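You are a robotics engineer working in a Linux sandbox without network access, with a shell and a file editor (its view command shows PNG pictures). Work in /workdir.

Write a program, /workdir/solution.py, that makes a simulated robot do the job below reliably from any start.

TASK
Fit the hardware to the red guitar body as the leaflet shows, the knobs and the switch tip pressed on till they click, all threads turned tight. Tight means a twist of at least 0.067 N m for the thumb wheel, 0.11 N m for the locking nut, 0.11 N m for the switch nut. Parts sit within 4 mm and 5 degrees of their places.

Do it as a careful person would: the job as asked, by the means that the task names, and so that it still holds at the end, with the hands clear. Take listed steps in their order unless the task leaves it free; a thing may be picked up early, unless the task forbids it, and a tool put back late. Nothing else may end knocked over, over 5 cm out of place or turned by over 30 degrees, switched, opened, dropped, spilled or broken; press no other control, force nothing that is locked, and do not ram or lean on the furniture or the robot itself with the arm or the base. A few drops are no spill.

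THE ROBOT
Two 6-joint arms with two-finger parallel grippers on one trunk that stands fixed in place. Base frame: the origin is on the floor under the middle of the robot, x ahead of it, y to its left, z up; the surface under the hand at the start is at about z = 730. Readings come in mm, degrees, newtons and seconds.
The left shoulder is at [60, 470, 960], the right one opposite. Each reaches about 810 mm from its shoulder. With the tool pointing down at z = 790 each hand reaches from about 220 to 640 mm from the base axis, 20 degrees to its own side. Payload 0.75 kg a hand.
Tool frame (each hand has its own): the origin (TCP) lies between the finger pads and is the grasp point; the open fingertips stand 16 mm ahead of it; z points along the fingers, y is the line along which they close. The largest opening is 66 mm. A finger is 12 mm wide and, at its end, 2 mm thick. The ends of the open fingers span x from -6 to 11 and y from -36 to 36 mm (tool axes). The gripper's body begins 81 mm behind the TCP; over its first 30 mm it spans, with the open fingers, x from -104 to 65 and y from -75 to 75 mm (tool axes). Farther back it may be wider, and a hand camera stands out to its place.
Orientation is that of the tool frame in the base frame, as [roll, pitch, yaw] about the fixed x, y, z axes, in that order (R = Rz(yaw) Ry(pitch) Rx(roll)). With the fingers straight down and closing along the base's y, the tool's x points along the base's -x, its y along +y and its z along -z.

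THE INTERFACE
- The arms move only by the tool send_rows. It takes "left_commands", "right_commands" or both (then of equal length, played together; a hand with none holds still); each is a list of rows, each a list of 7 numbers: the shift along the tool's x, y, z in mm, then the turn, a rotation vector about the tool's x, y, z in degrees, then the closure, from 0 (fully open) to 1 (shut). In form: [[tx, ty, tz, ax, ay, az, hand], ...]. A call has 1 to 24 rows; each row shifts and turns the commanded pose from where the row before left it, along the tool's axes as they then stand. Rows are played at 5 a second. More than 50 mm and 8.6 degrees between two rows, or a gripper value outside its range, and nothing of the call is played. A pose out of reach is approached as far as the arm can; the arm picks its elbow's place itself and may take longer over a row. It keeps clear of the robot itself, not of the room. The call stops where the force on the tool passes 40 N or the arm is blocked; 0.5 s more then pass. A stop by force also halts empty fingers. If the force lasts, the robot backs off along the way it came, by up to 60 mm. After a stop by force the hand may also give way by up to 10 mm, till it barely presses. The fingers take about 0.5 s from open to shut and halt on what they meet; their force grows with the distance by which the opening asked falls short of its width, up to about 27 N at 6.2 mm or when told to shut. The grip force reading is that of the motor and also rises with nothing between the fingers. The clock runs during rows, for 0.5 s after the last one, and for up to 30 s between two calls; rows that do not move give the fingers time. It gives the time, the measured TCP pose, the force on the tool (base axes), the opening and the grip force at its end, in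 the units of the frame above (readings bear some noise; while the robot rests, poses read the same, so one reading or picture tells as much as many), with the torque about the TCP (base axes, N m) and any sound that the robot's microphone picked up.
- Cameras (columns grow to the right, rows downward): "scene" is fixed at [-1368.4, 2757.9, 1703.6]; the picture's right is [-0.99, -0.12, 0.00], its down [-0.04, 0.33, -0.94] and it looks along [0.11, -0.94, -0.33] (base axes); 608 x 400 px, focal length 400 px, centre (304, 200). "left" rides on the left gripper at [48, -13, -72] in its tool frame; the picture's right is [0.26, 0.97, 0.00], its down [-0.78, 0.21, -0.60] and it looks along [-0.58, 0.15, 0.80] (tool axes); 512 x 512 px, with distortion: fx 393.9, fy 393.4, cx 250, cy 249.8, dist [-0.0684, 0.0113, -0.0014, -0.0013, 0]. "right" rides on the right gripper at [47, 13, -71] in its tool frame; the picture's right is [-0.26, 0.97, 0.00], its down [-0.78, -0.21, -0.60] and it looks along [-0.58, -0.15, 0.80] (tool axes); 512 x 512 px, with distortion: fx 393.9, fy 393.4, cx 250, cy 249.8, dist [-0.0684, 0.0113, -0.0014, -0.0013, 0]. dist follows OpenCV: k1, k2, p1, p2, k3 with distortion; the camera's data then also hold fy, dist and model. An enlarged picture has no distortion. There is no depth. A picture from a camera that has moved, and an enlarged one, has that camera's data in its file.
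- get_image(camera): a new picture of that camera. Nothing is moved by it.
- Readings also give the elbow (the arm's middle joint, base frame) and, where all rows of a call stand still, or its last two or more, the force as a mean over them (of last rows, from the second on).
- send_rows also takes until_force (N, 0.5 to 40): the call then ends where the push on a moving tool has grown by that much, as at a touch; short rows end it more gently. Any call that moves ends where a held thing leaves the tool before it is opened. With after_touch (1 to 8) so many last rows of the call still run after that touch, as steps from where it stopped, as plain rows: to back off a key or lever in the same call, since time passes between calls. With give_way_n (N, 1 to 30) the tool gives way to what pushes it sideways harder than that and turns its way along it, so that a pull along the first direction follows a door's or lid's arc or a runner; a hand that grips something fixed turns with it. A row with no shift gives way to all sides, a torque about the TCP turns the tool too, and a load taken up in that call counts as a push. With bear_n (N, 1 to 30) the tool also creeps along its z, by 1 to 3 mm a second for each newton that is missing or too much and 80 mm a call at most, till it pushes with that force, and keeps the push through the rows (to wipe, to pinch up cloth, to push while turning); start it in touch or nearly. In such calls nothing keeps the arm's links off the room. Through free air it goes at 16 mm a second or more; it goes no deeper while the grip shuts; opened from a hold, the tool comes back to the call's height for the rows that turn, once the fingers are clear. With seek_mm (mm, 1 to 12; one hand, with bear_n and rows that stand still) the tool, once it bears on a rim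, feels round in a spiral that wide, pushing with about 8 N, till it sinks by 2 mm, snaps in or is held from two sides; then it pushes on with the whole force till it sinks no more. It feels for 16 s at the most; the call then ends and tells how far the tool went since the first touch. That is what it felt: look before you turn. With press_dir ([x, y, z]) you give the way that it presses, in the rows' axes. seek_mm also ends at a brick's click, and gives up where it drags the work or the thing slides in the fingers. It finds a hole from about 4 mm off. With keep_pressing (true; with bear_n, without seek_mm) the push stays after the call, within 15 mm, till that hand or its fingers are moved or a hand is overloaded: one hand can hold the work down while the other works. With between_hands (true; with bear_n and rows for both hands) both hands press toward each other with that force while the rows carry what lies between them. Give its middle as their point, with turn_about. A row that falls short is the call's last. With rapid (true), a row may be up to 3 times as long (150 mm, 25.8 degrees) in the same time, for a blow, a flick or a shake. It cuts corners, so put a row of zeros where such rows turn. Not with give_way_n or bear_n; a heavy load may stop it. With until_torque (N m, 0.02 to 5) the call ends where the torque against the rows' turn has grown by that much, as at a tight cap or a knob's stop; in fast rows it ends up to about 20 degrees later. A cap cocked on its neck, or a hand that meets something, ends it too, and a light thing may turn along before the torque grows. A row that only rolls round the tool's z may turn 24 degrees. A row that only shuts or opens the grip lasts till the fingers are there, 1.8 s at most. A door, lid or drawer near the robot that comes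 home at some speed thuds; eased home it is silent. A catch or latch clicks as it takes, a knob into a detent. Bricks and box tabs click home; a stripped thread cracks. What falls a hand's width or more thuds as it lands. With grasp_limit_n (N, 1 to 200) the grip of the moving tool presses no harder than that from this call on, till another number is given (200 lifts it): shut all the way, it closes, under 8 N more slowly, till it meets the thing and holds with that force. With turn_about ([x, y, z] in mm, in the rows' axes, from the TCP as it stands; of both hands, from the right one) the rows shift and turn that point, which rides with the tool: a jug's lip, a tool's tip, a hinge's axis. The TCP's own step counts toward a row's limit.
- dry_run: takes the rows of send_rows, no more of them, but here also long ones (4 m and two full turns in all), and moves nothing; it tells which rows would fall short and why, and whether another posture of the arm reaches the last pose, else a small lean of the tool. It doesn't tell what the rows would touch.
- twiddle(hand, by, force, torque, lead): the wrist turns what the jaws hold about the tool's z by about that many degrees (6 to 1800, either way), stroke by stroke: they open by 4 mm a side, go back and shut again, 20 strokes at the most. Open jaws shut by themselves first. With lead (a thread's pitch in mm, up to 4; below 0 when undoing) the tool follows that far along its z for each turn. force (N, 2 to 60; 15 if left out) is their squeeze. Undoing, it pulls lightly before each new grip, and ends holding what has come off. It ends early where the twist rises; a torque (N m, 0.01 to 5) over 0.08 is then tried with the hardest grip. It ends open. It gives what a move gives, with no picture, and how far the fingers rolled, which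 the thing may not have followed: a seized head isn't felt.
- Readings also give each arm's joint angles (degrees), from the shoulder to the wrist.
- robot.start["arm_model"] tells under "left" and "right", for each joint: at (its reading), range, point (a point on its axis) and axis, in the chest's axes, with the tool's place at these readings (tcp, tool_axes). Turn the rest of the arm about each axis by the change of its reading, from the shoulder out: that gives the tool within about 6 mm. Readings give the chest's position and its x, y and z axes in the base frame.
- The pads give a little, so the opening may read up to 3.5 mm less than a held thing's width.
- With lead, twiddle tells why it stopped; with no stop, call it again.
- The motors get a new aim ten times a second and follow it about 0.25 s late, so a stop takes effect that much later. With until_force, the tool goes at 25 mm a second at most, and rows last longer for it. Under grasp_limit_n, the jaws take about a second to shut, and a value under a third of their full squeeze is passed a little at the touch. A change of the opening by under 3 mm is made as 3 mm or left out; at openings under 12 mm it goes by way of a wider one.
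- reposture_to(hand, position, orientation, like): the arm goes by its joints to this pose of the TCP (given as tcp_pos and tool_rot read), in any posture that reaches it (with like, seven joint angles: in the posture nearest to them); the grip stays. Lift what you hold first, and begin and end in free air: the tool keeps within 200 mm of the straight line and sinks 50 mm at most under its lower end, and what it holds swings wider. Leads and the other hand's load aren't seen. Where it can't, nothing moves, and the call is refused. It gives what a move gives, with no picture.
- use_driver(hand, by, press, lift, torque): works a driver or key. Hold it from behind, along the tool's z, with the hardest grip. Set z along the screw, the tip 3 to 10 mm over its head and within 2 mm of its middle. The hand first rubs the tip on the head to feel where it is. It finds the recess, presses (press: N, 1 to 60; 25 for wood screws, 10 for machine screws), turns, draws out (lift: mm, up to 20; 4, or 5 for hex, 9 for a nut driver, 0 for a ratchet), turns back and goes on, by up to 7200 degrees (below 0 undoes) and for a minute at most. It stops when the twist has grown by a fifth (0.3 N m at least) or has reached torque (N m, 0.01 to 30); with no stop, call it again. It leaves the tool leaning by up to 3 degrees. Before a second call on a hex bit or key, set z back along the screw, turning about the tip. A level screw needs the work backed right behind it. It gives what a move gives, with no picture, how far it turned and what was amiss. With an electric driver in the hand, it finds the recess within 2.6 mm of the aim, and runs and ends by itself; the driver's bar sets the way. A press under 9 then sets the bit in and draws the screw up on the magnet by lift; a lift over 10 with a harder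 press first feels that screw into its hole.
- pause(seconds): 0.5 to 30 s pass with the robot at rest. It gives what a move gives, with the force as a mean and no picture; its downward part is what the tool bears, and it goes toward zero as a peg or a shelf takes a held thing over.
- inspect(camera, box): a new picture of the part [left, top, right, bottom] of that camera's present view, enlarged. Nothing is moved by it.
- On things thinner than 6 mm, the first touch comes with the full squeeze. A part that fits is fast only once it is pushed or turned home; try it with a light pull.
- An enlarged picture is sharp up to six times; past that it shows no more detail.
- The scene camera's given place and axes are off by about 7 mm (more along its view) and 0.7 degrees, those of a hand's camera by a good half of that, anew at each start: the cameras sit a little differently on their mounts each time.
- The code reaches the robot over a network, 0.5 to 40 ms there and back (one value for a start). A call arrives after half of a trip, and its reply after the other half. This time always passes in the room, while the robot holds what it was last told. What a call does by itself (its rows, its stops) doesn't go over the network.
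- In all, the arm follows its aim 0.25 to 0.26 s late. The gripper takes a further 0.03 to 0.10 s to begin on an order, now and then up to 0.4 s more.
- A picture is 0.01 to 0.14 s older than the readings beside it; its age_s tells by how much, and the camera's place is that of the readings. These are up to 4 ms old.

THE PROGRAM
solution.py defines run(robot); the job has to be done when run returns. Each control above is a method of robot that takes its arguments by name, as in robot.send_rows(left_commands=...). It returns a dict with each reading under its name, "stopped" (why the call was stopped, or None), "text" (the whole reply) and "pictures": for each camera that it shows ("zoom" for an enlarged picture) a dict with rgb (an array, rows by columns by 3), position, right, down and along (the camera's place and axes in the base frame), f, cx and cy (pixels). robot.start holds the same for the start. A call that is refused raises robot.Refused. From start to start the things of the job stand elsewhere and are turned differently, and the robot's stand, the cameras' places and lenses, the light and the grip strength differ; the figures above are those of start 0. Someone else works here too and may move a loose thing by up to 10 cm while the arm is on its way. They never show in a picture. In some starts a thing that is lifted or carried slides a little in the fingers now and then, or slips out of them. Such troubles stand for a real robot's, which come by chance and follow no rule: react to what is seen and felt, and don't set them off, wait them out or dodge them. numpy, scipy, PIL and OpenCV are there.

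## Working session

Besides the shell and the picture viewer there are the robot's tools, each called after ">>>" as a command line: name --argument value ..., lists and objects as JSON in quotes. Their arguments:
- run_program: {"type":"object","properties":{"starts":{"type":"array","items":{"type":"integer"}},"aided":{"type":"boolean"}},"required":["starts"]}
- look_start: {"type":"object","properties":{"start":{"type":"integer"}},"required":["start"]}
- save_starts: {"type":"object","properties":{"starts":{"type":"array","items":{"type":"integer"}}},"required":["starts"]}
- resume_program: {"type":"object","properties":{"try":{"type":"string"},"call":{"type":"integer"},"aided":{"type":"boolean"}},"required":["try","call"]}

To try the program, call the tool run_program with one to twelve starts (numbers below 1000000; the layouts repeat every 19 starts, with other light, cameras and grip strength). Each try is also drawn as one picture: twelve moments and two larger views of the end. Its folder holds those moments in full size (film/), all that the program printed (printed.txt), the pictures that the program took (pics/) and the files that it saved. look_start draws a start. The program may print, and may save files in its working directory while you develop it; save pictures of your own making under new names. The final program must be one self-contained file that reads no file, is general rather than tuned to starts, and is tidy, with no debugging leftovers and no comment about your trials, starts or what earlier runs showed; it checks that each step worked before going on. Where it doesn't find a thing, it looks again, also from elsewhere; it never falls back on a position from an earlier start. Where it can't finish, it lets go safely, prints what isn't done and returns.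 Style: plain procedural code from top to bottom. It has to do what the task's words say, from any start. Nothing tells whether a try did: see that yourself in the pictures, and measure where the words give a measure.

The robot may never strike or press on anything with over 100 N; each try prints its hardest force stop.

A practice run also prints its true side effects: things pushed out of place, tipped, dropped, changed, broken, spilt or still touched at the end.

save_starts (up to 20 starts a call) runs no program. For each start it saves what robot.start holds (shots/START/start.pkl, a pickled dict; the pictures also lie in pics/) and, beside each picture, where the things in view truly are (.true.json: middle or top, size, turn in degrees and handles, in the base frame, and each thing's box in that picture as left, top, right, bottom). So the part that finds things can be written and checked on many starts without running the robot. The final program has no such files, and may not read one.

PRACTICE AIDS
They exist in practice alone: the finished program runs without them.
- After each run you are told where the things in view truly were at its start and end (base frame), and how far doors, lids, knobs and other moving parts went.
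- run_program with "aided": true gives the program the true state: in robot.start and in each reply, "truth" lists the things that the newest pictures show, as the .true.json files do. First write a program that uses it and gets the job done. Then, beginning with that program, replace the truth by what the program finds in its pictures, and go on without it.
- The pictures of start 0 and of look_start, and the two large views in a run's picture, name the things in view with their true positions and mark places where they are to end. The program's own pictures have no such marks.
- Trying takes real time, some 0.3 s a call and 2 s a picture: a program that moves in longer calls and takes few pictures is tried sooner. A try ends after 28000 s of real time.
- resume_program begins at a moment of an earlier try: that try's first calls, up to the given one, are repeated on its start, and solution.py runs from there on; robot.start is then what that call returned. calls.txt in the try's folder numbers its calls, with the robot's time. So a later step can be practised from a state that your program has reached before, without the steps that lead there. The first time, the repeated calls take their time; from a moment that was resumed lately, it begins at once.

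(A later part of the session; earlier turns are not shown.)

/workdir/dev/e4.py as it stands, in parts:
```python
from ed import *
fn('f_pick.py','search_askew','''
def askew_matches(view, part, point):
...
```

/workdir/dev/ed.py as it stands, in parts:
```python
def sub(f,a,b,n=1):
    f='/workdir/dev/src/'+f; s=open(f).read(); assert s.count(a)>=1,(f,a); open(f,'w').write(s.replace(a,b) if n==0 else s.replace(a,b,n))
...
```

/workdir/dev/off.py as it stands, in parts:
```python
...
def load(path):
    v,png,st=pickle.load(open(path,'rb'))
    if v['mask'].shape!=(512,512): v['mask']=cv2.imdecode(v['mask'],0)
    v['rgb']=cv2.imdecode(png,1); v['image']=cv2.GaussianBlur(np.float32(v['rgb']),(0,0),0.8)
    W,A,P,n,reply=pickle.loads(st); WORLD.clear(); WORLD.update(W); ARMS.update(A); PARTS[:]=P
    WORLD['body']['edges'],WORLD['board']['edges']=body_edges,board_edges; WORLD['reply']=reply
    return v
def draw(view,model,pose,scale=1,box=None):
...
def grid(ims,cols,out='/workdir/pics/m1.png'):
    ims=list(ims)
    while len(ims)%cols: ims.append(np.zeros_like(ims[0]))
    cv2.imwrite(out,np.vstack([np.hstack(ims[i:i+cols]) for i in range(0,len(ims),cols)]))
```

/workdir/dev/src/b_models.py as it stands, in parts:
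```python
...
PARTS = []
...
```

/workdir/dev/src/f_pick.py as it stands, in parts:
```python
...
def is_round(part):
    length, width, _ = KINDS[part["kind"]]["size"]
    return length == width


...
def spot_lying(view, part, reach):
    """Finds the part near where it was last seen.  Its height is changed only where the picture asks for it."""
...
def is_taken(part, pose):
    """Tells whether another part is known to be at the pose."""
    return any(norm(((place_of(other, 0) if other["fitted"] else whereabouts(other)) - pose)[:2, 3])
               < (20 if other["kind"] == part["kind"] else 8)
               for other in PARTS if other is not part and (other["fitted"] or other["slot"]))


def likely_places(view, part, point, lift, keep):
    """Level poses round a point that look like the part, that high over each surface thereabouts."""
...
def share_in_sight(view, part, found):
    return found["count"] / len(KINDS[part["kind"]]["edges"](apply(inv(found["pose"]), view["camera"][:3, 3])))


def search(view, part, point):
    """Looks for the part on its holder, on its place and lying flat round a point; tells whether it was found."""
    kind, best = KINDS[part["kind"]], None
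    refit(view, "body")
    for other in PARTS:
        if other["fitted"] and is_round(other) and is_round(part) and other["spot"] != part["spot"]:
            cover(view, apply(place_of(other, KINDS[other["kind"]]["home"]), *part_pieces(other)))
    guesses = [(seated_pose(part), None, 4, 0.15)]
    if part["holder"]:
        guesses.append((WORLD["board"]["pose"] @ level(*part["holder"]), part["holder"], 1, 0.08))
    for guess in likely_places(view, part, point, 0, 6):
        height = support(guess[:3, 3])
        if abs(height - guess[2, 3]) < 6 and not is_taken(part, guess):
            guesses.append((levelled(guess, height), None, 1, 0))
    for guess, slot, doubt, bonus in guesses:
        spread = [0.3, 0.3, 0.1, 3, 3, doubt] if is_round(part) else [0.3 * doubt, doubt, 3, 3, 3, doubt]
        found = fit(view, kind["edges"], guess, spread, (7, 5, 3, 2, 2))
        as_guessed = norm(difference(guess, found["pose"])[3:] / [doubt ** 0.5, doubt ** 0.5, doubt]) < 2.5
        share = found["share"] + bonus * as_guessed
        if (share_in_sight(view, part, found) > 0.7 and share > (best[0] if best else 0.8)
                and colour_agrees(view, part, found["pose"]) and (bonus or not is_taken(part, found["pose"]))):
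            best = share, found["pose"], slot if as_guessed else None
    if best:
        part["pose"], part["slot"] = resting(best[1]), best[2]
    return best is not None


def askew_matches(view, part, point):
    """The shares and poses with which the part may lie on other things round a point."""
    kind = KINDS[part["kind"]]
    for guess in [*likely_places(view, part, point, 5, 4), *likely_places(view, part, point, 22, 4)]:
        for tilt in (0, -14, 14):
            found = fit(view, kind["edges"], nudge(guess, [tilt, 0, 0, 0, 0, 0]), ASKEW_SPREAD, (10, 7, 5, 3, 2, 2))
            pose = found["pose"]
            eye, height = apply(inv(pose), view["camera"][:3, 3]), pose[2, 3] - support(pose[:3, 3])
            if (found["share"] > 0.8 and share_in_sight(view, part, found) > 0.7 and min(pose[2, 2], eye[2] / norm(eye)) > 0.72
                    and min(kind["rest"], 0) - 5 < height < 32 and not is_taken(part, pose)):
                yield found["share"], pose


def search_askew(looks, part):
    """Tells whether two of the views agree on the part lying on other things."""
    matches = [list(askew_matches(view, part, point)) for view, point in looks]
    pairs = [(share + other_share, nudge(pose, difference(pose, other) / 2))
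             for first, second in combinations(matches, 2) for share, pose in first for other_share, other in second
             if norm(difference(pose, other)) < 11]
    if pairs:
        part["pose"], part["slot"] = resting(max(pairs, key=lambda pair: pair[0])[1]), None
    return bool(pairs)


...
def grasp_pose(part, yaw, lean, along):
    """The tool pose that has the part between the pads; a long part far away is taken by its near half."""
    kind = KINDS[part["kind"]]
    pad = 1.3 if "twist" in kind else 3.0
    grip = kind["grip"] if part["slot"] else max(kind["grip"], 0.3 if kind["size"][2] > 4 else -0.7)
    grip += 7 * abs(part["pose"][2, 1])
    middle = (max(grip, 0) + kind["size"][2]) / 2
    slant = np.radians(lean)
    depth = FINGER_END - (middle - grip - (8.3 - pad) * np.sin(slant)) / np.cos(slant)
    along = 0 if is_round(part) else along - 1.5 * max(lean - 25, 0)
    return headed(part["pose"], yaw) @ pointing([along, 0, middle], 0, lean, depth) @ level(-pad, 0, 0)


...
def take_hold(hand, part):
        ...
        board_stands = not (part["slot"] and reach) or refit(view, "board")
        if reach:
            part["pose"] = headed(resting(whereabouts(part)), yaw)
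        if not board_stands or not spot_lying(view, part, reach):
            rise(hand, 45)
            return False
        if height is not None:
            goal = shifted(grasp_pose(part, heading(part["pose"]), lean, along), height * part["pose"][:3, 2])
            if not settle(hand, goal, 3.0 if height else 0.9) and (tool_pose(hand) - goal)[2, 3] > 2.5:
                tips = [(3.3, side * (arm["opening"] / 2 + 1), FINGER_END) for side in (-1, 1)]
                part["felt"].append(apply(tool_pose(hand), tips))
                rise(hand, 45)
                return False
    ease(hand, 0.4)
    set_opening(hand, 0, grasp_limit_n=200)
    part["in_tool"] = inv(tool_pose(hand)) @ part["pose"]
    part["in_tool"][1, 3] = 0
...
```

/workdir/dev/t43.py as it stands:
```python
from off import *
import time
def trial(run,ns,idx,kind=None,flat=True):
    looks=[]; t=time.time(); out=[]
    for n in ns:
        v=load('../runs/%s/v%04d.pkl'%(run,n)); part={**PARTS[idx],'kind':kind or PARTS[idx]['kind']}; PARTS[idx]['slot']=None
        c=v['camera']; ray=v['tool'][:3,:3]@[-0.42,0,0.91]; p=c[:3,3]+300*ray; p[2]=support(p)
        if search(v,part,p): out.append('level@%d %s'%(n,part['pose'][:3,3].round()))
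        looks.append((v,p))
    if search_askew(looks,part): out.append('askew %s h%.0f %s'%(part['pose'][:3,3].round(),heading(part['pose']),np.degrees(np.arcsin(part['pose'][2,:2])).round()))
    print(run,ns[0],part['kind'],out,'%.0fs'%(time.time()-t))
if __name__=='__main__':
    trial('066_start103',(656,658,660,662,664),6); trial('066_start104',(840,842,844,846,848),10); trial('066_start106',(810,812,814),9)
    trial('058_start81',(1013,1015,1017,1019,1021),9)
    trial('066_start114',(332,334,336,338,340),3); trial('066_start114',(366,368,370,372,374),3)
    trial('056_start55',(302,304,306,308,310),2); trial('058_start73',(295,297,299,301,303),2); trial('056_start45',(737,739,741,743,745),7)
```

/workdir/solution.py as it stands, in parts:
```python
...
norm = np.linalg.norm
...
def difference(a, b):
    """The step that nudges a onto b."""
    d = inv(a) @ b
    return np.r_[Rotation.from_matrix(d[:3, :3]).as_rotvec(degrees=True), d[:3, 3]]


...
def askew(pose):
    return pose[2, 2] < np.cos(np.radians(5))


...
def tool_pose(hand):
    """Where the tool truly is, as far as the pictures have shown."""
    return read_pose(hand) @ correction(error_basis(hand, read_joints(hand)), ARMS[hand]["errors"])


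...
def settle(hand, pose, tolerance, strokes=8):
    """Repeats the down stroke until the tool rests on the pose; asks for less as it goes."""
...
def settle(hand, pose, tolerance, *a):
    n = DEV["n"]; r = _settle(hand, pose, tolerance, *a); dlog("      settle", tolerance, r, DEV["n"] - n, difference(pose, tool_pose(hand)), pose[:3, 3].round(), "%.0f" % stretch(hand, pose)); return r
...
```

>>> resume_program --try "066_start103" --call 656

```text
start 103: the program ran to its end; ended at 1355 s after 148 calls; force stops 0; side effects: none; picture: runs/068_start103/film.png
truly, at the start (base frame, mm): open-coil pickup middle [498.0, 273.0, 742.0], turned -93.0 degrees; pickup ring middle [663.0, -393.0, 749.0], turned -99.0 degrees; covered pickup middle [377.0, 324.0, 742.0], turned -81.0 degrees; pickup ring middle [648.0, -492.0, 749.0], turned -99.0 degrees; tailpiece middle [597.0, 335.0, 737.0], turned -84.0 degrees; switch washer middle [577.0, -359.0, 748.0], turned -99.0 degrees; thumb wheel middle [520.0, -336.0, 749.0], turned -99.0 degrees; locking nut middle [503.0, -447.0, 746.0], turned -99.0 degrees; thumb wheel middle [512.0, -391.0, 749.0], turned -99.0 degrees; locking nut middle [494.0, -502.0, 746.0], turned -99.0 degrees; volume knob middle [461.0, -327.0, 747.0], turned -99.0 degrees; volume knob middle [444.0, -437.0, 747.0], turned -99.0 degrees; tone knob middle [452.0, -382.0, 747.0], turned -99.0 degrees; tone knob middle [435.0, -493.0, 747.0], turned -99.0 degrees; switch nut middle [567.0, -428.0, 751.0], turned -99.0 degrees; switch tip middle [557.0, -493.0, 749.0], turned -99.0 degrees
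truly, at the end (base frame, mm): open-coil pickup middle [367.0, -27.0, 805.0], turned -80.0 degrees; pickup ring middle [663.0, -393.0, 749.0], turned -99.0 degrees; covered pickup middle [377.0, 324.0, 742.0], turned -81.0 degrees; pickup ring middle [648.0, -491.0, 749.0], turned -99.0 degrees; guitar bridge middle [357.0, -54.0, 794.0], turned -81.0 degrees; tailpiece middle [350.0, -7.0, 790.0], turned -81.0 degrees; switch washer middle [577.0, -359.0, 748.0], turned -99.0 degrees; locking nut middle [390.0, -1.0, 801.0], turned -67.0 degrees; thumb wheel middle [321.0, -59.0, 785.0], turned -51.0 degrees; locking nut middle [309.0, -15.0, 799.0], turned -46.0 degrees; volume knob middle [461.0, -327.0, 747.0], turned -99.0 degrees; volume knob middle [443.0, -438.0, 747.0], turned -99.0 degrees; tone knob middle [452.0, -382.0, 747.0], turned -99.0 degrees; tone knob middle [435.0, -493.0, 747.0], turned -99.0 degrees; switch nut middle [566.0, -428.0, 751.0], turned -99.0 degrees; switch tip middle [556.0, -493.0, 749.0], turned -99.0 degrees
blob 656
open-coil pickup False 803
```

>>> resume_program --try "066_start104" --call 840

```text
start 104: the program ran to its end; ended at 1496 s after 170 calls; force stops 1, the hardest at 40 N; side effects: none; picture: runs/069_start104/film.png
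truly, at the start (base frame, mm): open-coil pickup middle [501.0, 291.0, 742.0], turned -77.0 degrees; pickup ring middle [582.0, -377.0, 749.0], turned -82.0 degrees; covered pickup middle [378.0, 318.0, 742.0], turned -96.0 degrees; pickup ring middle [596.0, -476.0, 749.0], turned -82.0 degrees; guitar bridge middle [596.0, 237.0, 736.0], turned -94.0 degrees; tailpiece middle [581.0, 348.0, 737.0], turned -89.0 degrees; switch washer middle [490.0, -370.0, 748.0], turned -82.0 degrees; thumb wheel middle [428.0, -365.0, 749.0], turned -82.0 degrees; locking nut middle [445.0, -476.0, 746.0], turned -82.0 degrees; thumb wheel middle [437.0, -420.0, 749.0], turned -82.0 degrees; locking nut middle [453.0, -531.0, 746.0], turned -82.0 degrees; volume knob middle [369.0, -374.0, 747.0], turned -82.0 degrees; volume knob middle [385.0, -484.0, 747.0], turned -82.0 degrees; tone knob middle [377.0, -429.0, 747.0], turned -82.0 degrees; tone knob middle [393.0, -540.0, 747.0], turned -82.0 degrees; switch nut middle [500.0, -440.0, 751.0], turned -82.0 degrees
truly, at the end (base frame, mm): open-coil pickup middle [370.0, -103.0, 777.0], turned -77.0 degrees; covered pickup middle [389.0, -195.0, 777.0], turned -77.0 degrees; pickup ring middle [389.0, -195.0, 782.0], turned -77.0 degrees; guitar bridge middle [360.0, -61.0, 795.0], turned -78.0 degrees; volume knob middle [369.0, -374.0, 747.0], turned -82.0 degrees; volume knob middle [385.0, -485.0, 747.0], turned -82.0 degrees; tone knob middle [377.0, -429.0, 747.0], turned -82.0 degrees; switch tip middle [509.0, -504.0, 749.0], turned -82.0 degrees; valve middle [453.0, 475.0, 779.0], turned -90.0 degrees; valve holder middle [453.0, 475.0, 739.0], turned -90.0 degrees; parts board middle [500.0, -440.0, 740.0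], turned -82.0 degrees; guitar body middle [368.0, -96.0, 769.0], turned -78.0 degrees; scrap tray middle [583.0, 460.0, 746.0], turned -90.0 degrees; valve cage middle [486.0, 690.0, 855.0], turned -90.0 degrees
blob 840
pickup ring True 895
switch nut True 1009
```

>>> resume_program --try "066_start106" --call 810

```text
start 106: the program ran to its end; ended at 1344 s after 74 calls; force stops 0; side effects: none; picture: runs/070_start106/film.png
truly, at the start (base frame, mm): open-coil pickup middle [475.0, 265.0, 742.0], turned -84.0 degrees; pickup ring middle [622.0, -417.0, 749.0], turned -108.0 degrees; covered pickup middle [420.0, 343.0, 742.0], turned -123.0 degrees; pickup ring middle [592.0, -512.0, 749.0], turned -108.0 degrees; tailpiece middle [539.0, 341.0, 737.0], turned -87.0 degrees; switch washer middle [542.0, -370.0, 748.0], turned -108.0 degrees; thumb wheel middle [489.0, -339.0, 749.0], turned -108.0 degrees; locking nut middle [456.0, -446.0, 746.0], turned -108.0 degrees; thumb wheel middle [472.0, -392.0, 749.0], turned -108.0 degrees; locking nut middle [439.0, -499.0, 746.0], turned -108.0 degrees; volume knob middle [432.0, -321.0, 747.0], turned -108.0 degrees; volume knob middle [398.0, -428.0, 747.0], turned -108.0 degrees; tone knob middle [415.0, -374.0, 747.0], turned -108.0 degrees; tone knob middle [382.0, -481.0, 747.0], turned -108.0 degrees; switch nut middle [521.0, -437.0, 751.0], turned -108.0 degrees; switch tip middle [502.0, -499.0, 749.0], turned -108.0 degrees
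truly, at the end (base frame, mm): open-coil pickup middle [363.0, -96.0, 777.0], turned -81.0 degrees; pickup ring middle [363.0, -96.0, 782.0], turned -81.0 degrees; covered pickup middle [378.0, -186.0, 777.0], turned -81.0 degrees; pickup ring middle [378.0, -186.0, 782.0], turned -81.0 degrees; guitar bridge middle [356.0, -52.0, 794.0], turned -81.0 degrees; tailpiece middle [350.0, -6.0, 790.0], turned -81.0 degrees; switch washer middle [293.0, -174.0, 778.0], turned -67.0 degrees; volume knob middle [431.0, -322.0, 747.0], turned -107.0 degrees; volume knob middle [398.0, -429.0, 747.0], turned -107.0 degrees; tone knob middle [414.0, -375.0, 747.0], turned -107.0 degrees; tone knob middle [381.0, -482.0, 747.0], turned -107.0 degrees; switch nut middle [521.0, -438.0, 751.0], turned -107.0 degrees; switch tip middle [501.0, -500.0, 749.0], turned -107.0 degrees; valve middle [453.0, 475.0, 779.0], turned -90.0 degrees; valve holder middle [453.0, 475.0, 739.0], turned -90.0 degrees; parts board middle [521.0, -438.0, 740.0], turned -107.0 degrees
blob 810
pickup ring True 854
pickup ring True 883
```

```bash
cd /workdir/dev; grep -v "^    f" ../runs/068_start103/dev.txt | cut -c1-170 | head -48; echo; grep "^=" ../runs/068_start103/dev.txt | cut -c1-70 | tail -12;  echo ----104; grep -v "^    f" ../runs/069_start104/dev.txt | cut -c1-190 | head -60
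```

```text
#657 968s   r [309.0, -141.4, 975.7] F[-0.1, 0.7, 3.2] Mz0.03 o65.5/0.1  
  T658
#659 973s   r [311.9, -118.9, 972.8] F[0.5, 1.0, 4.1] Mz0.02 o65.5/0.1  
  T660
#661 978s   r [330.2, -133.6, 975.2] F[0.9, 2.4, 2.6] Mz-0.06 o65.5/0.0  
  T662
#663 982s   r [367.6, -115.4, 953.7] F[0.7, 1.1, 3.9] Mz0.01 o65.5/0.1  
  T664
#665 987s   r [247.0, -192.7, 980.0] F[1.0, 1.1, 3.4] Mz-0.01 o65.5/0.0  
  T666
= find_part open-coil pickup -> True calls 656-666 t=987 cpu 12.7
= recover open-coil pickup -> True calls 656-666 t=987 cpu 12.7
== checkpoint i6 666
#667 1000s   r [369.4, -37.0, 870.3] F[1.1, 2.2, 3.5] Mz0.08 o45.6/0.0  
  T668
#669 1002s   r [365.6, -43.1, 828.2] F[0.8, 0.7, 2.7] Mz0.14 o45.6/0.2  
      settle 3.0 True 1 [0.26 0.13 0.08 0.4  0.   0.46] [370. -43. 831.] 439
  T670
#671 1004s   r [367.7, -37.8, 823.8] F[1.5, 2.4, 4.4] Mz0.16 o45.1/0.1  
#672 1006s   r [367.0, -38.0, 824.9] F[0.0, -1.0, 8.6] Mz0.1 o45.1/0.0  
#673 1009s   r [367.3, -37.8, 823.0] F[1.1, 1.1, 7.2] Mz0.11 o44.2/0.1  
#674 1011s   r [366.0, -38.7, 824.8] F[-0.3, -2.6, 12.5] Mz0.12 o45.0/0.0  
      settle 0.9 False 4 [-0.05  0.08  0.45  0.32  1.77 -2.37] [370. -39. 824.] 441
#675 1013s   r [364.7, -41.4, 862.5] F[0.0, 0.3, -5.0] Mz-0.11 o45.6/0.0  
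= pick right open-coil pickup -> False calls 666-675 t=1013 cpu 0.3
#676 1018s   r [311.6, -109.8, 968.5] F[0.8, 0.8, 4.1] Mz0.02 o65.5/0.0  
  T677
#678 1022s   r [323.2, -91.3, 963.0] F[1.3, 1.5, 3.0] Mz0.02 o65.5/0.0  
  T679
#680 1027s   r [323.1, -88.5, 965.6] F[0.6, 2.0, 3.3] Mz-0.06 o65.5/0.1  
  T681
#682 1032s   r [372.2, -80.2, 940.4] F[1.7, 1.5, 3.8] Mz0.07 o65.5/0.1  
  T683
#684 1036s   r [261.5, -147.7, 979.1] F[0.7, 1.2, 3.4] Mz-0.04 o65.5/0.0  
  T685
= find_part open-coil pickup -> False calls 675-685 t=1036 cpu 11.7
#686 1048s   r [309.8, -109.6, 966.3] F[0.2, 1.6, 3.2] Mz-0.01 o65.5/0.0  
  T687
#688 1052s   r [323.4, -90.7, 962.7] F[1.4, 1.4, 3.2] Mz0.03 o65.5/0.0  
  T689
#690 1057s   r [323.5, -89.3, 966.2] F[1.3, 0.9, 3.6] Mz-0.04 o65.5/0.0  
  T691
#692 1062s   r [373.9, -80.8, 940.3] F[0.9, 0.5, 2.1] Mz0.06 o65.5/0.0  
  T693
#694 1066s   r [261.2, -147.0, 979.1] F[0.9, 0.9, 4.2] Mz-0.02 o65.5/0.1  
  T695
= find_part upturned pickup -> False calls 685-695 t=1066 cpu 4.1
#696 1070s   r [310.6, -110.3, 966.8] F[-0.3, 1.2, 3.0] Mz0.01 o65.5/0.2  

= recover open-coil pickup -> True calls 721-731 t=1163 cpu 12.8
= pick right open-coil pickup -> False calls 731-737 t=1183 cpu 0.3
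= find_part open-coil pickup -> False calls 737-747 t=1207 cpu 13.4
= find_part upturned pickup -> False calls 747-757 t=1238 cpu 4.3
= find_part tipped pickup -> True calls 757-765 t=1256 cpu 2.8
= top_side left tipped pickup -> -1 calls 766-768 t=1265 cpu 0.1
= pick left tipped pickup -> False calls 768-772 t=1272 cpu 0.2
= find_part open-coil pickup -> False calls 772-783 t=1299 cpu 12.3
= find_part upturned pickup -> False calls 783-793 t=1329 cpu 3.7
= find_part tipped pickup -> False calls 793-803 t=1351 cpu 3.3
= recover open-coil pickup -> False calls 737-803 t=1351 cpu 40.1
= install open-coil pickup -> False calls 666-803 t=1351 cpu 88.0
----104
#841 1241s   r [334.0, -246.6, 982.2] F[1.4, -0.1, 3.1] Mz0.04 o66.0/0.0  
  T842
#843 1245s   r [334.5, -219.1, 979.9] F[-0.3, 0.3, 2.6] Mz0.03 o66.0/0.1  
  T844
#845 1250s   r [357.7, -248.5, 982.6] F[0.5, 0.6, 2.6] Mz0.01 o66.0/0.0  
  T846
#847 1254s   r [404.9, -216.6, 972.1] F[-0.1, 0.4, 2.7] Mz0.01 o66.0/0.2  
  T848
#849 1258s   r [252.3, -286.9, 979.9] F[0.4, 1.3, 1.7] Mz-0.02 o66.0/0.0  
  T850
= find_part pickup ring -> True calls 840-850 t=1258 cpu 10.6
= recover pickup ring -> True calls 840-850 t=1258 cpu 10.6
== checkpoint i10 850
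#851 1270s   r [438.9, -144.0, 844.6] F[-1.6, -1.6, 1.8] Mz-0.05 o61.0/0.0  
  T852
#853 1272s   r [437.7, -147.3, 812.9] F[0.8, 2.0, 2.7] Mz-0.04 o61.0/0.0  
      settle 3.0 True 1 [ 0.21 -0.5   0.32 -0.55 -0.19 -1.09] [ 434. -143.  811.] 530
  T854
#855 1275s   r [437.5, -148.3, 805.8] F[0.9, 1.1, 2.0] Mz-0.04 o61.0/0.2  
#856 1277s   r [436.3, -149.3, 806.3] F[0.8, 1.2, 2.6] Mz-0.04 o61.0/0.1  
      settle 0.9 True 2 [-0.21 -0.21  0.18  0.83  0.05 -1.42] [ 434. -145.  804.] 526
  T857
#858 1278s   r [436.2, -149.5, 806.2] F[-4.0, -3.5, 0.6] Mz0.02 o61.0/0.1  
#859 1279s  {'grasp_limit_n': 200} r [436.1, -149.5, 806.1] F[2.4, 3.3, 2.3] Mz-0.08 o45.8/32.9  
#860 1281s   r [436.6, -149.1, 840.1] F[1.2, 1.0, -4.6] Mz0.07 o45.8/32.7  
  T861
       in tool [22.   -0.08 19.87] [  0.15   0.85 -57.29]
= pick right pickup ring -> True calls 850-861 t=1281 cpu 0.3
#862 1284s   r [410.0, -189.0, 865.5] F[-0.5, -0.4, 2.4] Mz0.03 o45.8/33.0  
  T863
       in tool [22.02 -0.04 19.88] [  0.     0.9  -57.29]
#864 1286s   r [410.4, -189.8, 839.2] F[0.2, 0.8, 3.7] Mz-0.02 o45.8/33.3  
  T865
       in tool [22.1  -0.04 19.88] [  0.08   0.93 -57.29]
#866 1288s   r [411.8, -188.2, 819.7] F[0.1, 0.5, 2.4] Mz0.04 o45.8/33.4  
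#867 1290s   r [410.6, -187.4, 814.3] F[0.3, 0.5, 3.8] Mz0.03 o45.8/32.8  
#868 1292s   r [411.6, -189.3, 813.2] F[0.0, 0.3, 2.4] Mz-0.02 o45.8/32.6  
      settle 0.6 True 2 [ 0.17  0.1   0.01 -0.12 -0.65  0.54] [ 410. -184.  814.] 451
       over [ 0.08 -0.7  13.49] [ 0.1   0.17 57.3 ]
#869 1294s   r [411.6, -189.3, 810.7] F[1.4, 1.4, 3.5] Mz-0.07 o45.8/33.1  
#870 1294s   r [411.3, -189.3, 809.2] F[-2.3, -1.0, 4.5] Mz-0.01 o45.8/32.9  
#871 1295s   r [411.5, -188.6, 807.4] F[-2.0, -1.0, 5.1] Mz0.02 o45.8/33.1  
#872 1296s   r [412.4, -187.7, 807.1] F[-0.9, 0.3, 11.0] Mz-0.01 o45.8/33.3  
       down [1.28 0.68 7.25] [-0.31 -0.03 57.3 ]
#873 1298s   r [413.0, -188.8, 831.8] F[1.1, 0.5, -4.8] Mz0.03 o45.8/32.3  
#874 1300s   r [411.8, -188.9, 839.0] F[0.6, 0.4, 2.4] Mz0.0 o45.8/32.7  
  T875
       in tool [22.05 -0.03 19.85] [ -0.37   1.   -57.29]
#876 1303s   r [412.7, -190.1, 819.3] F[1.5, 0.8, 3.4] Mz0.0 o45.8/32.8  
#877 1305s   r [412.2, -190.1, 814.1] F[0.2, 0.0, 2.9] Mz0.02 o45.8/32.9  
#878 1307s   r [411.6, -188.3, 814.3] F[0.3, 0.5, 3.3] Mz-0.01 o45.8/32.8  
#879 1309s   r [412.4, -190.1, 811.5] F[-3.1, -1.7, 2.0] Mz-0.01 o45.8/33.0  
#880 1311s   r [409.5, -188.7, 812.9] F[-5.2, -4.3, 0.9] Mz-0.03 o45.8/32.7  
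#881 1313s   r [414.9, -189.2, 815.5] F[-0.1, 0.8, 2.4] Mz-0.02 o45.8/32.7  
#882 1315s   r [411.4, -187.5, 815.2] F[0.0, 0.7, 2.2] Mz-0.01 o45.8/33.1  
#883 1318s   r [412.9, -189.7, 813.0] F[0.8, 0.6, 2.4] Mz0.02 o45.8/33.7  
      settle 0.6 True 7 [-0.08 -0.17  0.08 -0.54 -0.64  0.75] [ 411. -184.  814.] 451
       over [ 0.6  -0.58 13.18] [-0.17 -0.08 57.3 ]
#884 1318s   r [412.9, -190.1, 810.4] F[0.1, 0.0, 2.8] Mz-0.02 o45.8/32.6  
#885 1319s   r [413.2, -189.6, 808.3] F[0.8, 0.0, 3.4] Mz-0.04 o45.8/32.8  
```

```bash
cd /workdir/dev; grep  "^!" ../runs/069_start104/dev.txt | cut -c1-260; grep -B12 -A6 "^!" ../runs/069_start104/dev.txt | grep -v "^    f" | cut -c1-150 | head -40; echo ---103; sed -n '/^#732/,/^#737/p' ../runs/068_start103/dev.txt | grep -v "^    f" | cut -c1-150; grep "^    f067[07]\|^    f0668\|^    f073[35]" ../runs/068_start103/dev.txt | awk '$4>0.8' | cut -c1-120 | head -24; cat > t45.py <<'E'
from off import *
ims=[]
for n in (668,670,677,681,733,735):
    v=load('../runs/068_start103/v%04d.pkl'%n); p=PARTS[6]
    if n in (668,670,733,735): spot_lying(v,p,14)
    ims.append(draw(v,open_pickup_edges,p['pose'])); cv2.putText(ims[-1],str(n),(4,14),0,.5,(255,0,255),1)
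grid(ims,3)
E
rm -f ../pics/m1.png; python3 t45.py
```

```text
---103
#732 1176s   r [366.7, -41.1, 867.0] F[0.8, 1.5, 2.8] Mz0.19 o45.6/0.1  
  T733
#734 1178s   r [367.4, -45.9, 826.7] F[2.4, 1.2, 4.7] Mz0.18 o45.1/0.0  
      settle 3.0 True 1 [-0.4  -0.13 -0.13 -2.05  2.18 -0.72] [371. -47. 827.] 426
  T735
#736 1181s   r [367.0, -40.4, 823.7] F[-0.1, -1.0, 10.0] Mz0.19 o44.7/0.1  
      settle 0.9 False 1 [-0.35 -0.27  0.44 -1.77  3.71 -2.43] [371. -42. 822.] 428
#737 1183s   r [367.1, -42.5, 865.5] F[0.0, 0.0, -4.8] Mz-0.19 o45.6/0.1  
    f0668 open_pickup 121 0.95 [ 9.6   0.98  0.18 -0.76  4.16  2.4 ] [368.22 -19.39 794.93] 5.8
    f0668 open_pickup 121 0.95 [ 9.6   0.98  0.18 -0.76  4.16  2.4 ] [368.22 -19.39 794.93] 5.8
    f0668 open_pickup 119 0.83 [ 8.94  2.12  2.1  -1.43  3.72  2.27] [357.87 -20.64 793.33] 6.2
    f0670 open_pickup 142 0.87 [-0.61 -0.76  0.18  0.88 -0.61 -1.07] [369.22 -19.21 793.81] 5.5
    f0733 open_pickup 102 0.94 [ 2.62  1.23 -0.34 -0.91  1.63  2.  ] [366.02 -16.08 796.41] 7.1
    f0733 open_pickup 102 0.94 [ 2.62  1.23 -0.34 -0.91  1.63  2.  ] [366.02 -16.08 796.41] 7.1
    f0735 open_pickup 142 0.81 [-0.44 -0.97  0.4   1.08 -0.33 -0.72] [367.09 -15.66 795.73] 6.7
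```

View /workdir/pics/m1.png

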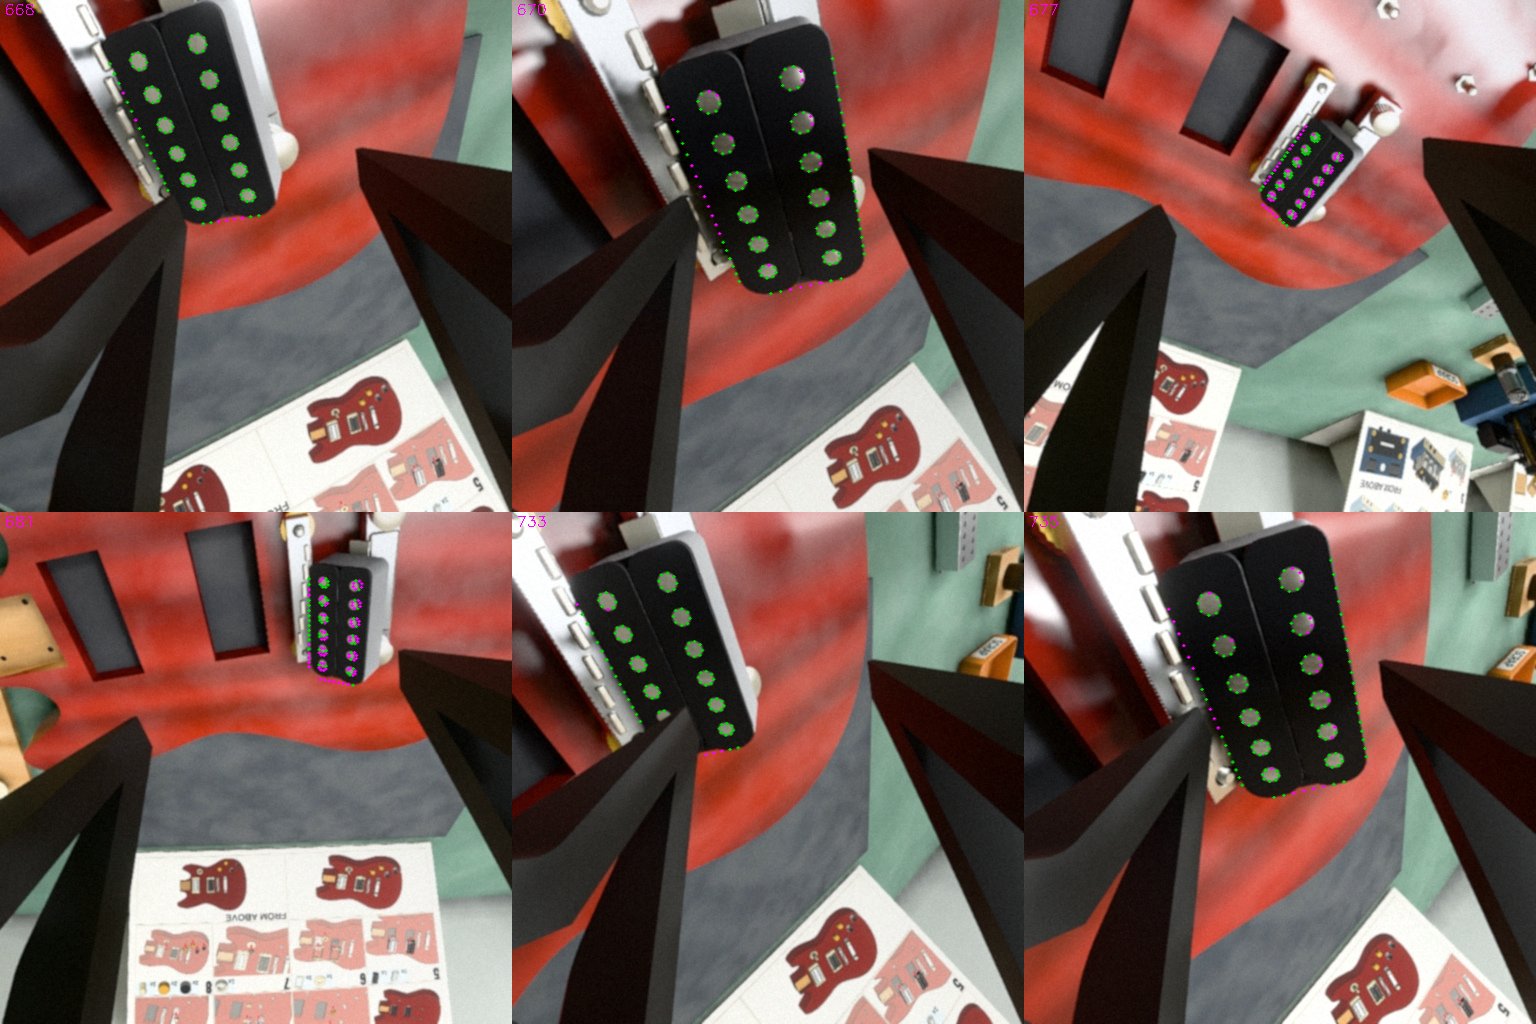

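```bash
cd /workdir/dev; tail -5 ../runs/066_start104/calls.txt | cut -c1-300; ls ../runs/066_start104/pics | head -4; ls ../runs/066_start104/pics | wc -l; for r in 104:637 109:663; do s=${r%:*}; n=${r#*:}; grep -v "^    f" ../runs/066_start$s/dev.txt | grep -B14 -A5 "^!$n " | cut -c1-200; echo; done
```

```text
845 1252.0 s send_rows
846 1252.0 s get_image
847 1255.8 s send_rows
848 1255.8 s get_image
849 1259.5 s send_rows
000_left.json
000_left.png
000_right.json
000_right.png
370
#627 931s   r [307.8, -25.4, 858.1] F[1.2, 0.3, -4.9] Mz0.0 o28.7/0.0  
= fasten right locking nut -> True calls 530-627 t=931 cpu 1.1
#628 933s   r [292.1, -45.2, 883.1] F[-0.6, 1.1, 3.3] Mz0.0 o65.7/0.1  
  T629
= in_place right locking nut -> True calls 627-629 t=933 cpu 0.1
= install locking nut -> True calls 507-629 t=933 cpu 1.7
#630 939s   r [388.1, -85.4, 832.9] F[0.9, 0.6, 1.6] Mz-0.04 o0.0/24.3  
#631 940s   r [387.8, -85.8, 828.7] F[0.2, 0.6, 2.7] Mz-0.05 o0.0/24.6  
#632 942s   r [387.0, -86.4, 798.7] F[0.3, 0.7, 2.5] Mz-0.07 o0.0/24.8  
      settle 1.5 True 1 [ 0.39  0.1   0.13 -0.21 -0.96  0.2 ] [384. -83. 799.] 489
#633 944s   r [387.1, -87.0, 783.7] F[0.9, 0.6, 2.5] Mz-0.05 o0.0/24.7  
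#634 945s   r [393.5, -85.1, 785.9] F[-6.2, -6.9, 1.6] Mz0.05 o0.0/25.0  
#635 947s   r [394.0, -85.9, 785.9] F[-22.1, -10.0, 10.3] Mz0.11 o0.0/25.0  
#636 948s   r [395.9, -85.5, 785.5] F[-29.7, -15.9, 16.9] Mz0.1 o0.0/24.9  
!637 949s   r [397.8, -83.6, 785.7] F[0.7, 1.1, 0.1] Mz-0.05 o0.0/0.1 stopped in row 2 (right hand): the force on the tool passed its limit at 40 N (the readings are from after the stop); the commande
#638 950s   r [389.8, -88.4, 859.8] F[0.8, 0.7, -4.0] Mz0.05 o0.0/0.1  
#639 956s   r [276.6, -160.8, 951.1] F[0.3, -0.3, 2.6] Mz-0.03 o65.7/0.1  
#640 957s   r [276.4, -161.0, 948.0] F[0.2, 1.2, 3.4] Mz0.0 o65.7/0.2  
  T641
= find_again right body -> True calls 638-641 t=957 cpu 0.7

#653 972s   r [296.8, -11.8, 861.0] F[1.0, 0.6, -4.6] Mz0.01 o29.0/0.0  
= fasten right locking nut -> True calls 556-653 t=972 cpu 1.1
#654 974s   r [281.8, -31.0, 889.5] F[0.0, 1.0, 3.4] Mz0.03 o66.0/0.0  
  T655
= in_place right locking nut -> True calls 653-655 t=974 cpu 0.1
= install locking nut -> True calls 532-655 t=974 cpu 2.1
#656 980s   r [385.5, -62.4, 834.2] F[0.6, 2.1, 3.3] Mz-0.05 o0.0/26.2  
#657 981s   r [385.2, -62.7, 830.5] F[0.5, 0.8, 3.2] Mz-0.04 o0.0/25.4  
#658 983s   r [385.5, -63.0, 801.2] F[1.5, 1.1, 3.3] Mz-0.04 o0.0/25.9  
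#659 985s   r [386.4, -64.1, 801.1] F[0.1, 0.8, 2.8] Mz-0.07 o0.0/26.1  
      settle 1.5 True 2 [-0.04  0.08  0.24  0.47 -0.77  0.3 ] [388. -77. 798.] 496
#660 987s   r [387.2, -64.5, 788.9] F[-0.5, 0.0, 7.1] Mz-0.01 o0.0/25.8  
#661 988s   r [391.9, -63.9, 787.7] F[-8.2, -10.6, 6.8] Mz0.01 o0.0/25.8  
#662 990s   r [394.2, -65.1, 787.9] F[-25.2, -14.4, 11.5] Mz0.0 o0.0/25.7  
!663 991s   r [396.8, -62.6, 787.6] F[5.4, 5.3, 0.5] Mz-0.05 o0.0/0.1 stopped in row 2 (right hand): the force on the tool passed its limit at 40 N (the readings are from after the stop); the commande
#664 993s   r [386.0, -68.9, 860.4] F[0.8, 0.3, -5.1] Mz0.01 o0.0/0.1  
#665 998s   r [269.8, -146.6, 956.2] F[-0.7, 0.7, 3.2] Mz0.01 o66.0/0.1  
#666 999s   r [270.3, -146.9, 951.0] F[-0.5, -0.6, 2.8] Mz0.01 o66.0/0.1  
  T667
= find_again right body -> True calls 664-667 t=999 cpu 1.0
```

```bash
cd /workdir/dev; cat src/e_body.py; for s in 100 101 102 103 104 105 106 107 108 109 114 118; do echo -n "$s: "; grep "^= keep_body_clear" ../runs/066_start$s/dev.txt | cut -c1-60 | tr '\n' ' '; echo; done; grep -v "^    f" ../runs/066_start109/dev.txt | grep -A22 "^= find_again right body -> True calls 664" | cut -c1-120 | grep -v "  T"
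```

```text
# ------------------------------------------------------------------ drawing the body within reach

STATION, STATION_HEADING = np.array([360.0, -52.0, BODY_Z]), 10.0
NEAREST_X = 195.0  # the robot's front beam ends at 175
FRICTION_CENTRE, FRICTION_RADIUS = np.array([0, -20, 0]), 110.0

# Where the shut fingers can catch the body, how far they dip under that edge, and its radius:
# the bridge cavity's wall and its corner, a post and a stud.
CATCHES = [((-43, -35, 0), 9.5, 0), ((-39, -60, 0), 9.5, 0), ((-37, 0, 20), 13, 2.5), ((-41, 46, 23), 16, 3)]


def hook(hand, edge, dip, yaw):
    """The pose and lean with which the shut fingers pull at an edge, leaning no more than the reach asks."""
    for lean in range(-8, 46):
        tip = edge + dip * (np.tan(np.radians(lean + 11)) * unit(yaw) - [0, 0, 1])
        pose = pointing(tip, yaw, lean, FINGER_END) @ level(-8.3, 0, 0)
        if stretch(hand, pose) < 585:
            break
    return pose, lean


def pull_body(hand, catch, goal):
    """Hooks the fingers behind an edge of the body and slides it toward the goal.

    The arm gives way under the body's friction, sideways most of all, so the aim leads the tool.
    Its sag is not made up for: it keeps the fingertips down behind the edge.
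    """
    body, arm, (edge, dip, radius) = WORLD["body"], ARMS[hand], catch
    start, end = (apply(levelled(pose, body["pose"][2, 3]), edge) for pose in (body["pose"], goal))
    way = (end - start) / norm(end - start)
    yaw = np.clip(np.degrees(np.arctan2(-way[1], -way[0])), 8, 80) if way[0] < 0.7 else 180
    start, end = start + radius * unit(yaw), end + radius * unit(yaw)
    entry, last = hook(hand, start + 8 * unit(yaw), dip, yaw)[0], hook(hand, end, dip, yaw)[0]
    park(OTHER[hand])
    arm["opening"] = 0
    travel(hand, raised(entry, 45))
    settle(hand, raised(entry, dip + 6), 1.5)
    lower(hand, entry, rise=dip + 6)
    count, lead = max(int(norm(end - start) / 20) + 1, 3), np.zeros(3)
    for i in range(count + 6):
        pose, lean = hook(hand, start + (end - start) * min(i / count, 1), dip, yaw)
        side = unit(outward(hand, pose[:3, 3]) + 90)
        give = 2e-4 * norm(pose[:2, 3] - SHOULDER[hand]) ** 2 * (way @ side) * side
        give[2] = -0.45 * (lean + 8)
        ahead = (lead + give) * min(1, 62 / norm(lead + give)) * (i > 0)
        done = play({hand: line(arm["aim"], as_read(hand, shifted(pose, ahead)), 7)})
        if not done or (last - tool_pose(hand))[:3, 3] @ way < 4:
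            break
        lead += 0.5 * (pose - tool_pose(hand))[:3, 3] * (i > 0)
    body["pose"], body["stand"] = shifted(goal, (tool_pose(hand) - last)[:3, 3]), None
    clear = shifted(read_pose(hand), 8 * unit(yaw) + [0, 0, 4])
    play({hand: line(arm["aim"], clear, 20) + line(clear, within_reach(hand, raised(clear, 80), 600), 20)})


def room_left(pose):
    """How much nearer to the robot the body may come from this pose."""
    return apply(pose, body_outline()[:, :3])[:, 0].min() - NEAREST_X


def after_pull(catch, way):
    """Where a pull at the catch is likely to leave the body, held clear of the robot."""
    pose = levelled(WORLD["body"]["pose"], BODY_Z)
    lever = pose[:3, :3] @ (catch[0] - FRICTION_CENTRE)
    pose = shifted(pose, way) @ level(0, 0, 0, np.degrees(np.cross(lever, way)[2] / FRICTION_RADIUS ** 2))
    return shifted(pose, [max(0, -room_left(pose)), 0, 0])


def draw_body_near():
    """Slides the body to where the right hand stands upright over every thread; tells whether it is there.

    The first pull keeps to the middle, so that the long horn stays clear of the parts board.
    The later ones are short, each at the catch that best steers the body.
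    """
    body = WORLD["body"]
    body["tilt"] = 1.5
    for attempt in range(12):
        farthest = max(stretch("right", pointing(apply(body["pose"], [*spot, 30]), 0)) for spot in STUDS + POTS)
        if farthest < min(582 + 2 * attempt, 594):
            return True
        way = (STATION - body["pose"][:3, 3]) * [1, 1, 0]
        if way[0] < -150:
            catch, goal = CATCHES[0], level(455, 0, BODY_Z)
        else:
            way = np.minimum(way, [0, -8, 0]) / np.ceil(norm(way) / 55)
            square_on = -way @ unit(heading(body["pose"])) > 0.93 * norm(way)
            catch, goal = min(((catch, after_pull(catch, way)) for catch in CATCHES[not square_on:]),
                              key=lambda plan: abs(heading(plan[1]) - STATION_HEADING))
        pull_body("right", catch, goal)
        if not find_again("right", "body"):
            break
    return False


def keep_body_clear():
    """Pushes the body back by the bridge cavity's far wall if it has crept up to the robot."""
    for _ in range(3):
        pose = WORLD["body"]["pose"]
        if room_left(pose) > -12:
            return
        pull_body("right", ((43, -35, 0), 9.5, 0), shifted(pose, [4 - room_left(pose), 0, 0]))
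        find_again("right", "body")
100: = keep_body_clear -> None calls 687-687 t=1057 cpu 0.0 
101: = keep_body_clear -> None calls 664-664 t=991 cpu 0.0 
102: = keep_body_clear -> None calls 683-683 t=1036 cpu 0.0 
103: = keep_body_clear -> None calls 608-608 t=894 cpu 0.0 
104: = keep_body_clear -> None calls 629-641 t=957 cpu 0.8 
105: = keep_body_clear -> None calls 650-650 t=970 cpu 0.0 
106: = keep_body_clear -> None calls 639-639 t=967 cpu 0.0 
107: = keep_body_clear -> None calls 676-676 t=1009 cpu 0.0 
108: = keep_body_clear -> None calls 666-666 t=987 cpu 0.0 
109: = keep_body_clear -> None calls 655-680 t=1026 cpu 2.5 
114: = keep_body_clear -> None calls 712-712 t=1084 cpu 0.0 
118: = keep_body_clear -> None calls 646-646 t=967 cpu 0.0 
= find_again right body -> True calls 664-667 t=999 cpu 1.0
       [359.84 -55.1  777.93] 18.5 [-0.97 -0.26] 7
#668 1006s   r [391.4, -61.9, 831.6] F[1.2, 1.3, 2.7] Mz-0.04 o0.0/24.2  
#669 1006s   r [390.8, -62.8, 830.2] F[0.5, 1.5, 2.1] Mz-0.04 o0.0/24.0  
#670 1008s   r [392.0, -61.5, 800.8] F[0.5, 1.4, 3.1] Mz-0.02 o0.0/24.7  
#671 1011s   r [391.5, -61.6, 801.2] F[1.2, 0.7, 2.3] Mz-0.03 o0.0/23.8  
      settle 1.5 True 2 [-0.05  0.17  0.09  0.37 -1.22  0.25] [393. -75. 798.] 501
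#672 1013s   r [393.6, -63.4, 787.4] F[0.7, 0.9, 6.4] Mz-0.01 o0.0/24.6  
#673 1014s   r [397.5, -64.0, 789.2] F[-6.9, -7.2, 2.0] Mz0.04 o0.0/25.1  
#674 1016s   r [399.8, -65.2, 789.2] F[-22.4, -10.7, 7.7] Mz0.04 o0.0/24.2  
#675 1016s   r [402.8, -63.8, 789.0] F[-28.4, -17.1, 15.5] Mz0.01 o0.0/24.3  
!676 1018s   r [409.7, -62.2, 789.0] F[-20.8, -12.1, 13.0] Mz-0.01 o0.0/0.0 stopped in row 2 (right hand): the force on 
#677 1019s   r [398.1, -66.6, 858.9] F[0.7, -0.1, -4.5] Mz0.01 o0.0/0.0  
#678 1025s   r [279.6, -145.0, 956.2] F[0.9, -0.2, 3.2] Mz0.02 o66.0/0.1  
#679 1026s   r [279.6, -145.3, 952.8] F[-0.4, 0.4, 3.6] Mz0.02 o66.0/0.2  
= find_again right body -> True calls 677-680 t=1026 cpu 1.2
       [369.22 -52.78 777.99] 20.4 [-0.94 -0.33] 8
= keep_body_clear -> None calls 655-680 t=1026 cpu 2.5
== checkpoint i6 680
#681 1031s   r [290.7, -336.1, 932.9] F[1.5, 0.4, 3.7] Mz0.05 o66.0/0.2  
#682 1034s   l [362.3, 341.1, 930.1] F[0.9, 0.9, 3.3] Mz0.0 o66.0/0.0  
```

```bash
cd /workdir/dev; cat > e5.py <<'E'
from ed import *
sub('f_pick.py','''            if (found["share"] > 0.8 and share_in_sight(view, part, found) > 0.7 and min(pose[2, 2], eye[2] / norm(eye)) > 0.72
                    and min(kind["rest"], 0) - 5 < height < 32 and not is_taken(part, pose)):''','''            likely = pose[2, 2] > 0.7 and eye[2] > 0.55 * norm(eye) and min(kind["rest"], 0) - 5 < height < 32
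            if likely and found["share"] > 0.8 and share_in_sight(view, part, found) > 0.7 and not is_taken(part, pose):''')
sub('f_pick.py','''    for guess in likely_places(view, part, point, 0, 6):''','''    if askew(part["pose"]) and not is_round(part):
        guesses.append((part["pose"], None, 1.5, 0))
    for guess in likely_places(view, part, point, 0, 6):''')
sub('f_pick.py','''"""Looks for the part on its holder, on its place and lying flat round a point; tells whether it was found."""''','''"""Tells whether the view shows the part on its place, on its holder, leaning as before or flat round a point."""''')
sub('f_pick.py','''            if not settle(hand, goal, 3.0 if height else 0.9) and (tool_pose(hand) - goal)[2, 3] > 2.5:''','''            leeway = 5 if askew(part["pose"]) else 2.5
            if not settle(hand, goal, 3.0 if height else 0.9) and (tool_pose(hand) - goal)[2, 3] > leeway:''')
sub('f_pick.py','''    grip += 7 * abs(part["pose"][2, 1])''','''    grip += min(7 * abs(part["pose"][2, 1]), 2.5)''')
E
python3 e5.py; cat > t46.py <<'E'
from t43 import *
import sys
if sys.argv[1]=='a':
    trial('068_start103',(677,679,681,683,685),6); trial('068_start103',(739,741,743,745,747),6); trial('066_start114',(366,368,370,372,374),3)
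else:
    trial('066_start114',(332,334,336,338,340),3); trial('056_start55',(302,304,306,308,310),2); trial('058_start73',(295,297,299,301,303),2); trial('056_start45',(737,739,741,743,745),7)
E
(OMP_NUM_THREADS=1 python3 t46.py a > a.txt &  OMP_NUM_THREADS=1 python3 t46.py b > b.txt; wait); cat a.txt b.txt; ./build.sh final; python3 -m pyflakes ../solution.py; python3 -m py_compile ../solution.py; wc -l ../solution.py; awk 'length>130' ../solution.py | wc -l; grep -n -i "trial\|debug\|dlog\|start [0-9]\|pickle\|open(" ../solution.py
```

```text
068_start103 677 open-coil pickup ['level@679 [369. -19. 792.]', 'level@683 [368. -20. 793.]', 'level@685 [369. -20. 792.]'] 12s
068_start103 739 open-coil pickup ['level@739 [367. -15. 795.]', 'level@741 [367. -15. 795.]', 'level@743 [367. -15. 795.]', 'level@745 [367. -15. 795.]', 'level@747 [367. -16. 795.]'] 13s
066_start114 366 tailpiece [] 8s
066_start114 332 tailpiece [] 4s
056_start55 302 bridge [] 10s
058_start73 295 bridge [] 5s
056_start45 737 covered pickup [] 9s
1875 ../solution.py
0
python3.13: No module named pyflakes
```

```bash
cd /workdir/dev; cat > e6.py <<'E'
from ed import *
sub('f_pick.py','''if norm(difference(pose, other)) < 11]''','''if norm(difference(pose, other) * [0.6, 0.6, 1, 1, 1, 1]) < 11]''')
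sub('f_pick.py','''for tilt in (0, -14, 14):''','''for tilt in (0, -14, 14, -28, 28):''')
E
python3 e6.py; (OMP_NUM_THREADS=1 timeout 70 python3 -u t46.py a > a.txt &  OMP_NUM_THREADS=1 timeout 70 python3 -u t46.py b > b.txt; wait); cut -c1-250 a.txt b.txt; ./build.sh final; python3 -m py_compile ../solution.py
cat > chk.py <<'E'
# undefined or unused global names in the final file
import ast,builtins,sys
t=ast.parse(open('../solution.py').read()); top=set(); 
for n in t.body:
    if isinstance(n,ast.FunctionDef): top.add(n.name)
    elif isinstance(n,(ast.Import,ast.ImportFrom)): top|={a.asname or a.name for a in n.names}
    elif isinstance(n,ast.Assign): top|={x.id for tt in n.targets for x in ast.walk(tt) if isinstance(x,ast.Name)}
used=set()
for n in t.body:
    loc={x.id for x in ast.walk(n) if isinstance(x,ast.Name) and isinstance(x.ctx,ast.Store)}|{x.arg for x in ast.walk(n) if isinstance(x,ast.arg)}|{x.name for x in ast.walk(n) if isinstance(x,(ast.FunctionDef,ast.ExceptHandler)) and x is not n}
    for x in ast.walk(n):
        if isinstance(x,ast.Name) and isinstance(x.ctx,ast.Load):
            used.add(x.id)
            if x.id not in loc|top and not hasattr(builtins,x.id): print('undefined',x.id,x.lineno)
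    if isinstance(n,ast.FunctionDef) and loc&top: print('shadows',n.name,loc&top)
print('unused',top-used)
E
python3 chk.py; rm -rf src_6; cp -r src src_6
```

```text
068_start103 677 open-coil pickup ['level@679 [369. -19. 792.]', 'level@683 [368. -20. 793.]', 'level@685 [369. -20. 792.]', 'askew [367. -18. 794.] h7 [ 4. 38.]'] 15s
068_start103 739 open-coil pickup ['level@739 [367. -15. 795.]', 'level@741 [367. -15. 795.]', 'level@743 [367. -15. 795.]', 'level@745 [367. -15. 795.]', 'level@747 [367. -16. 795.]'] 15s
066_start114 366 tailpiece [] 11s
066_start114 332 tailpiece [] 5s
056_start55 302 bridge [] 12s
058_start73 295 bridge [] 6s
056_start45 737 covered pickup [] 10s
shadows edge_rows {'outward'}
shadows segment {'outward'}
shadows tip_edges {'facing'}
shadows lower {'rise'}
shadows travel {'rise'}
unused {'run', 'wrap'}
```

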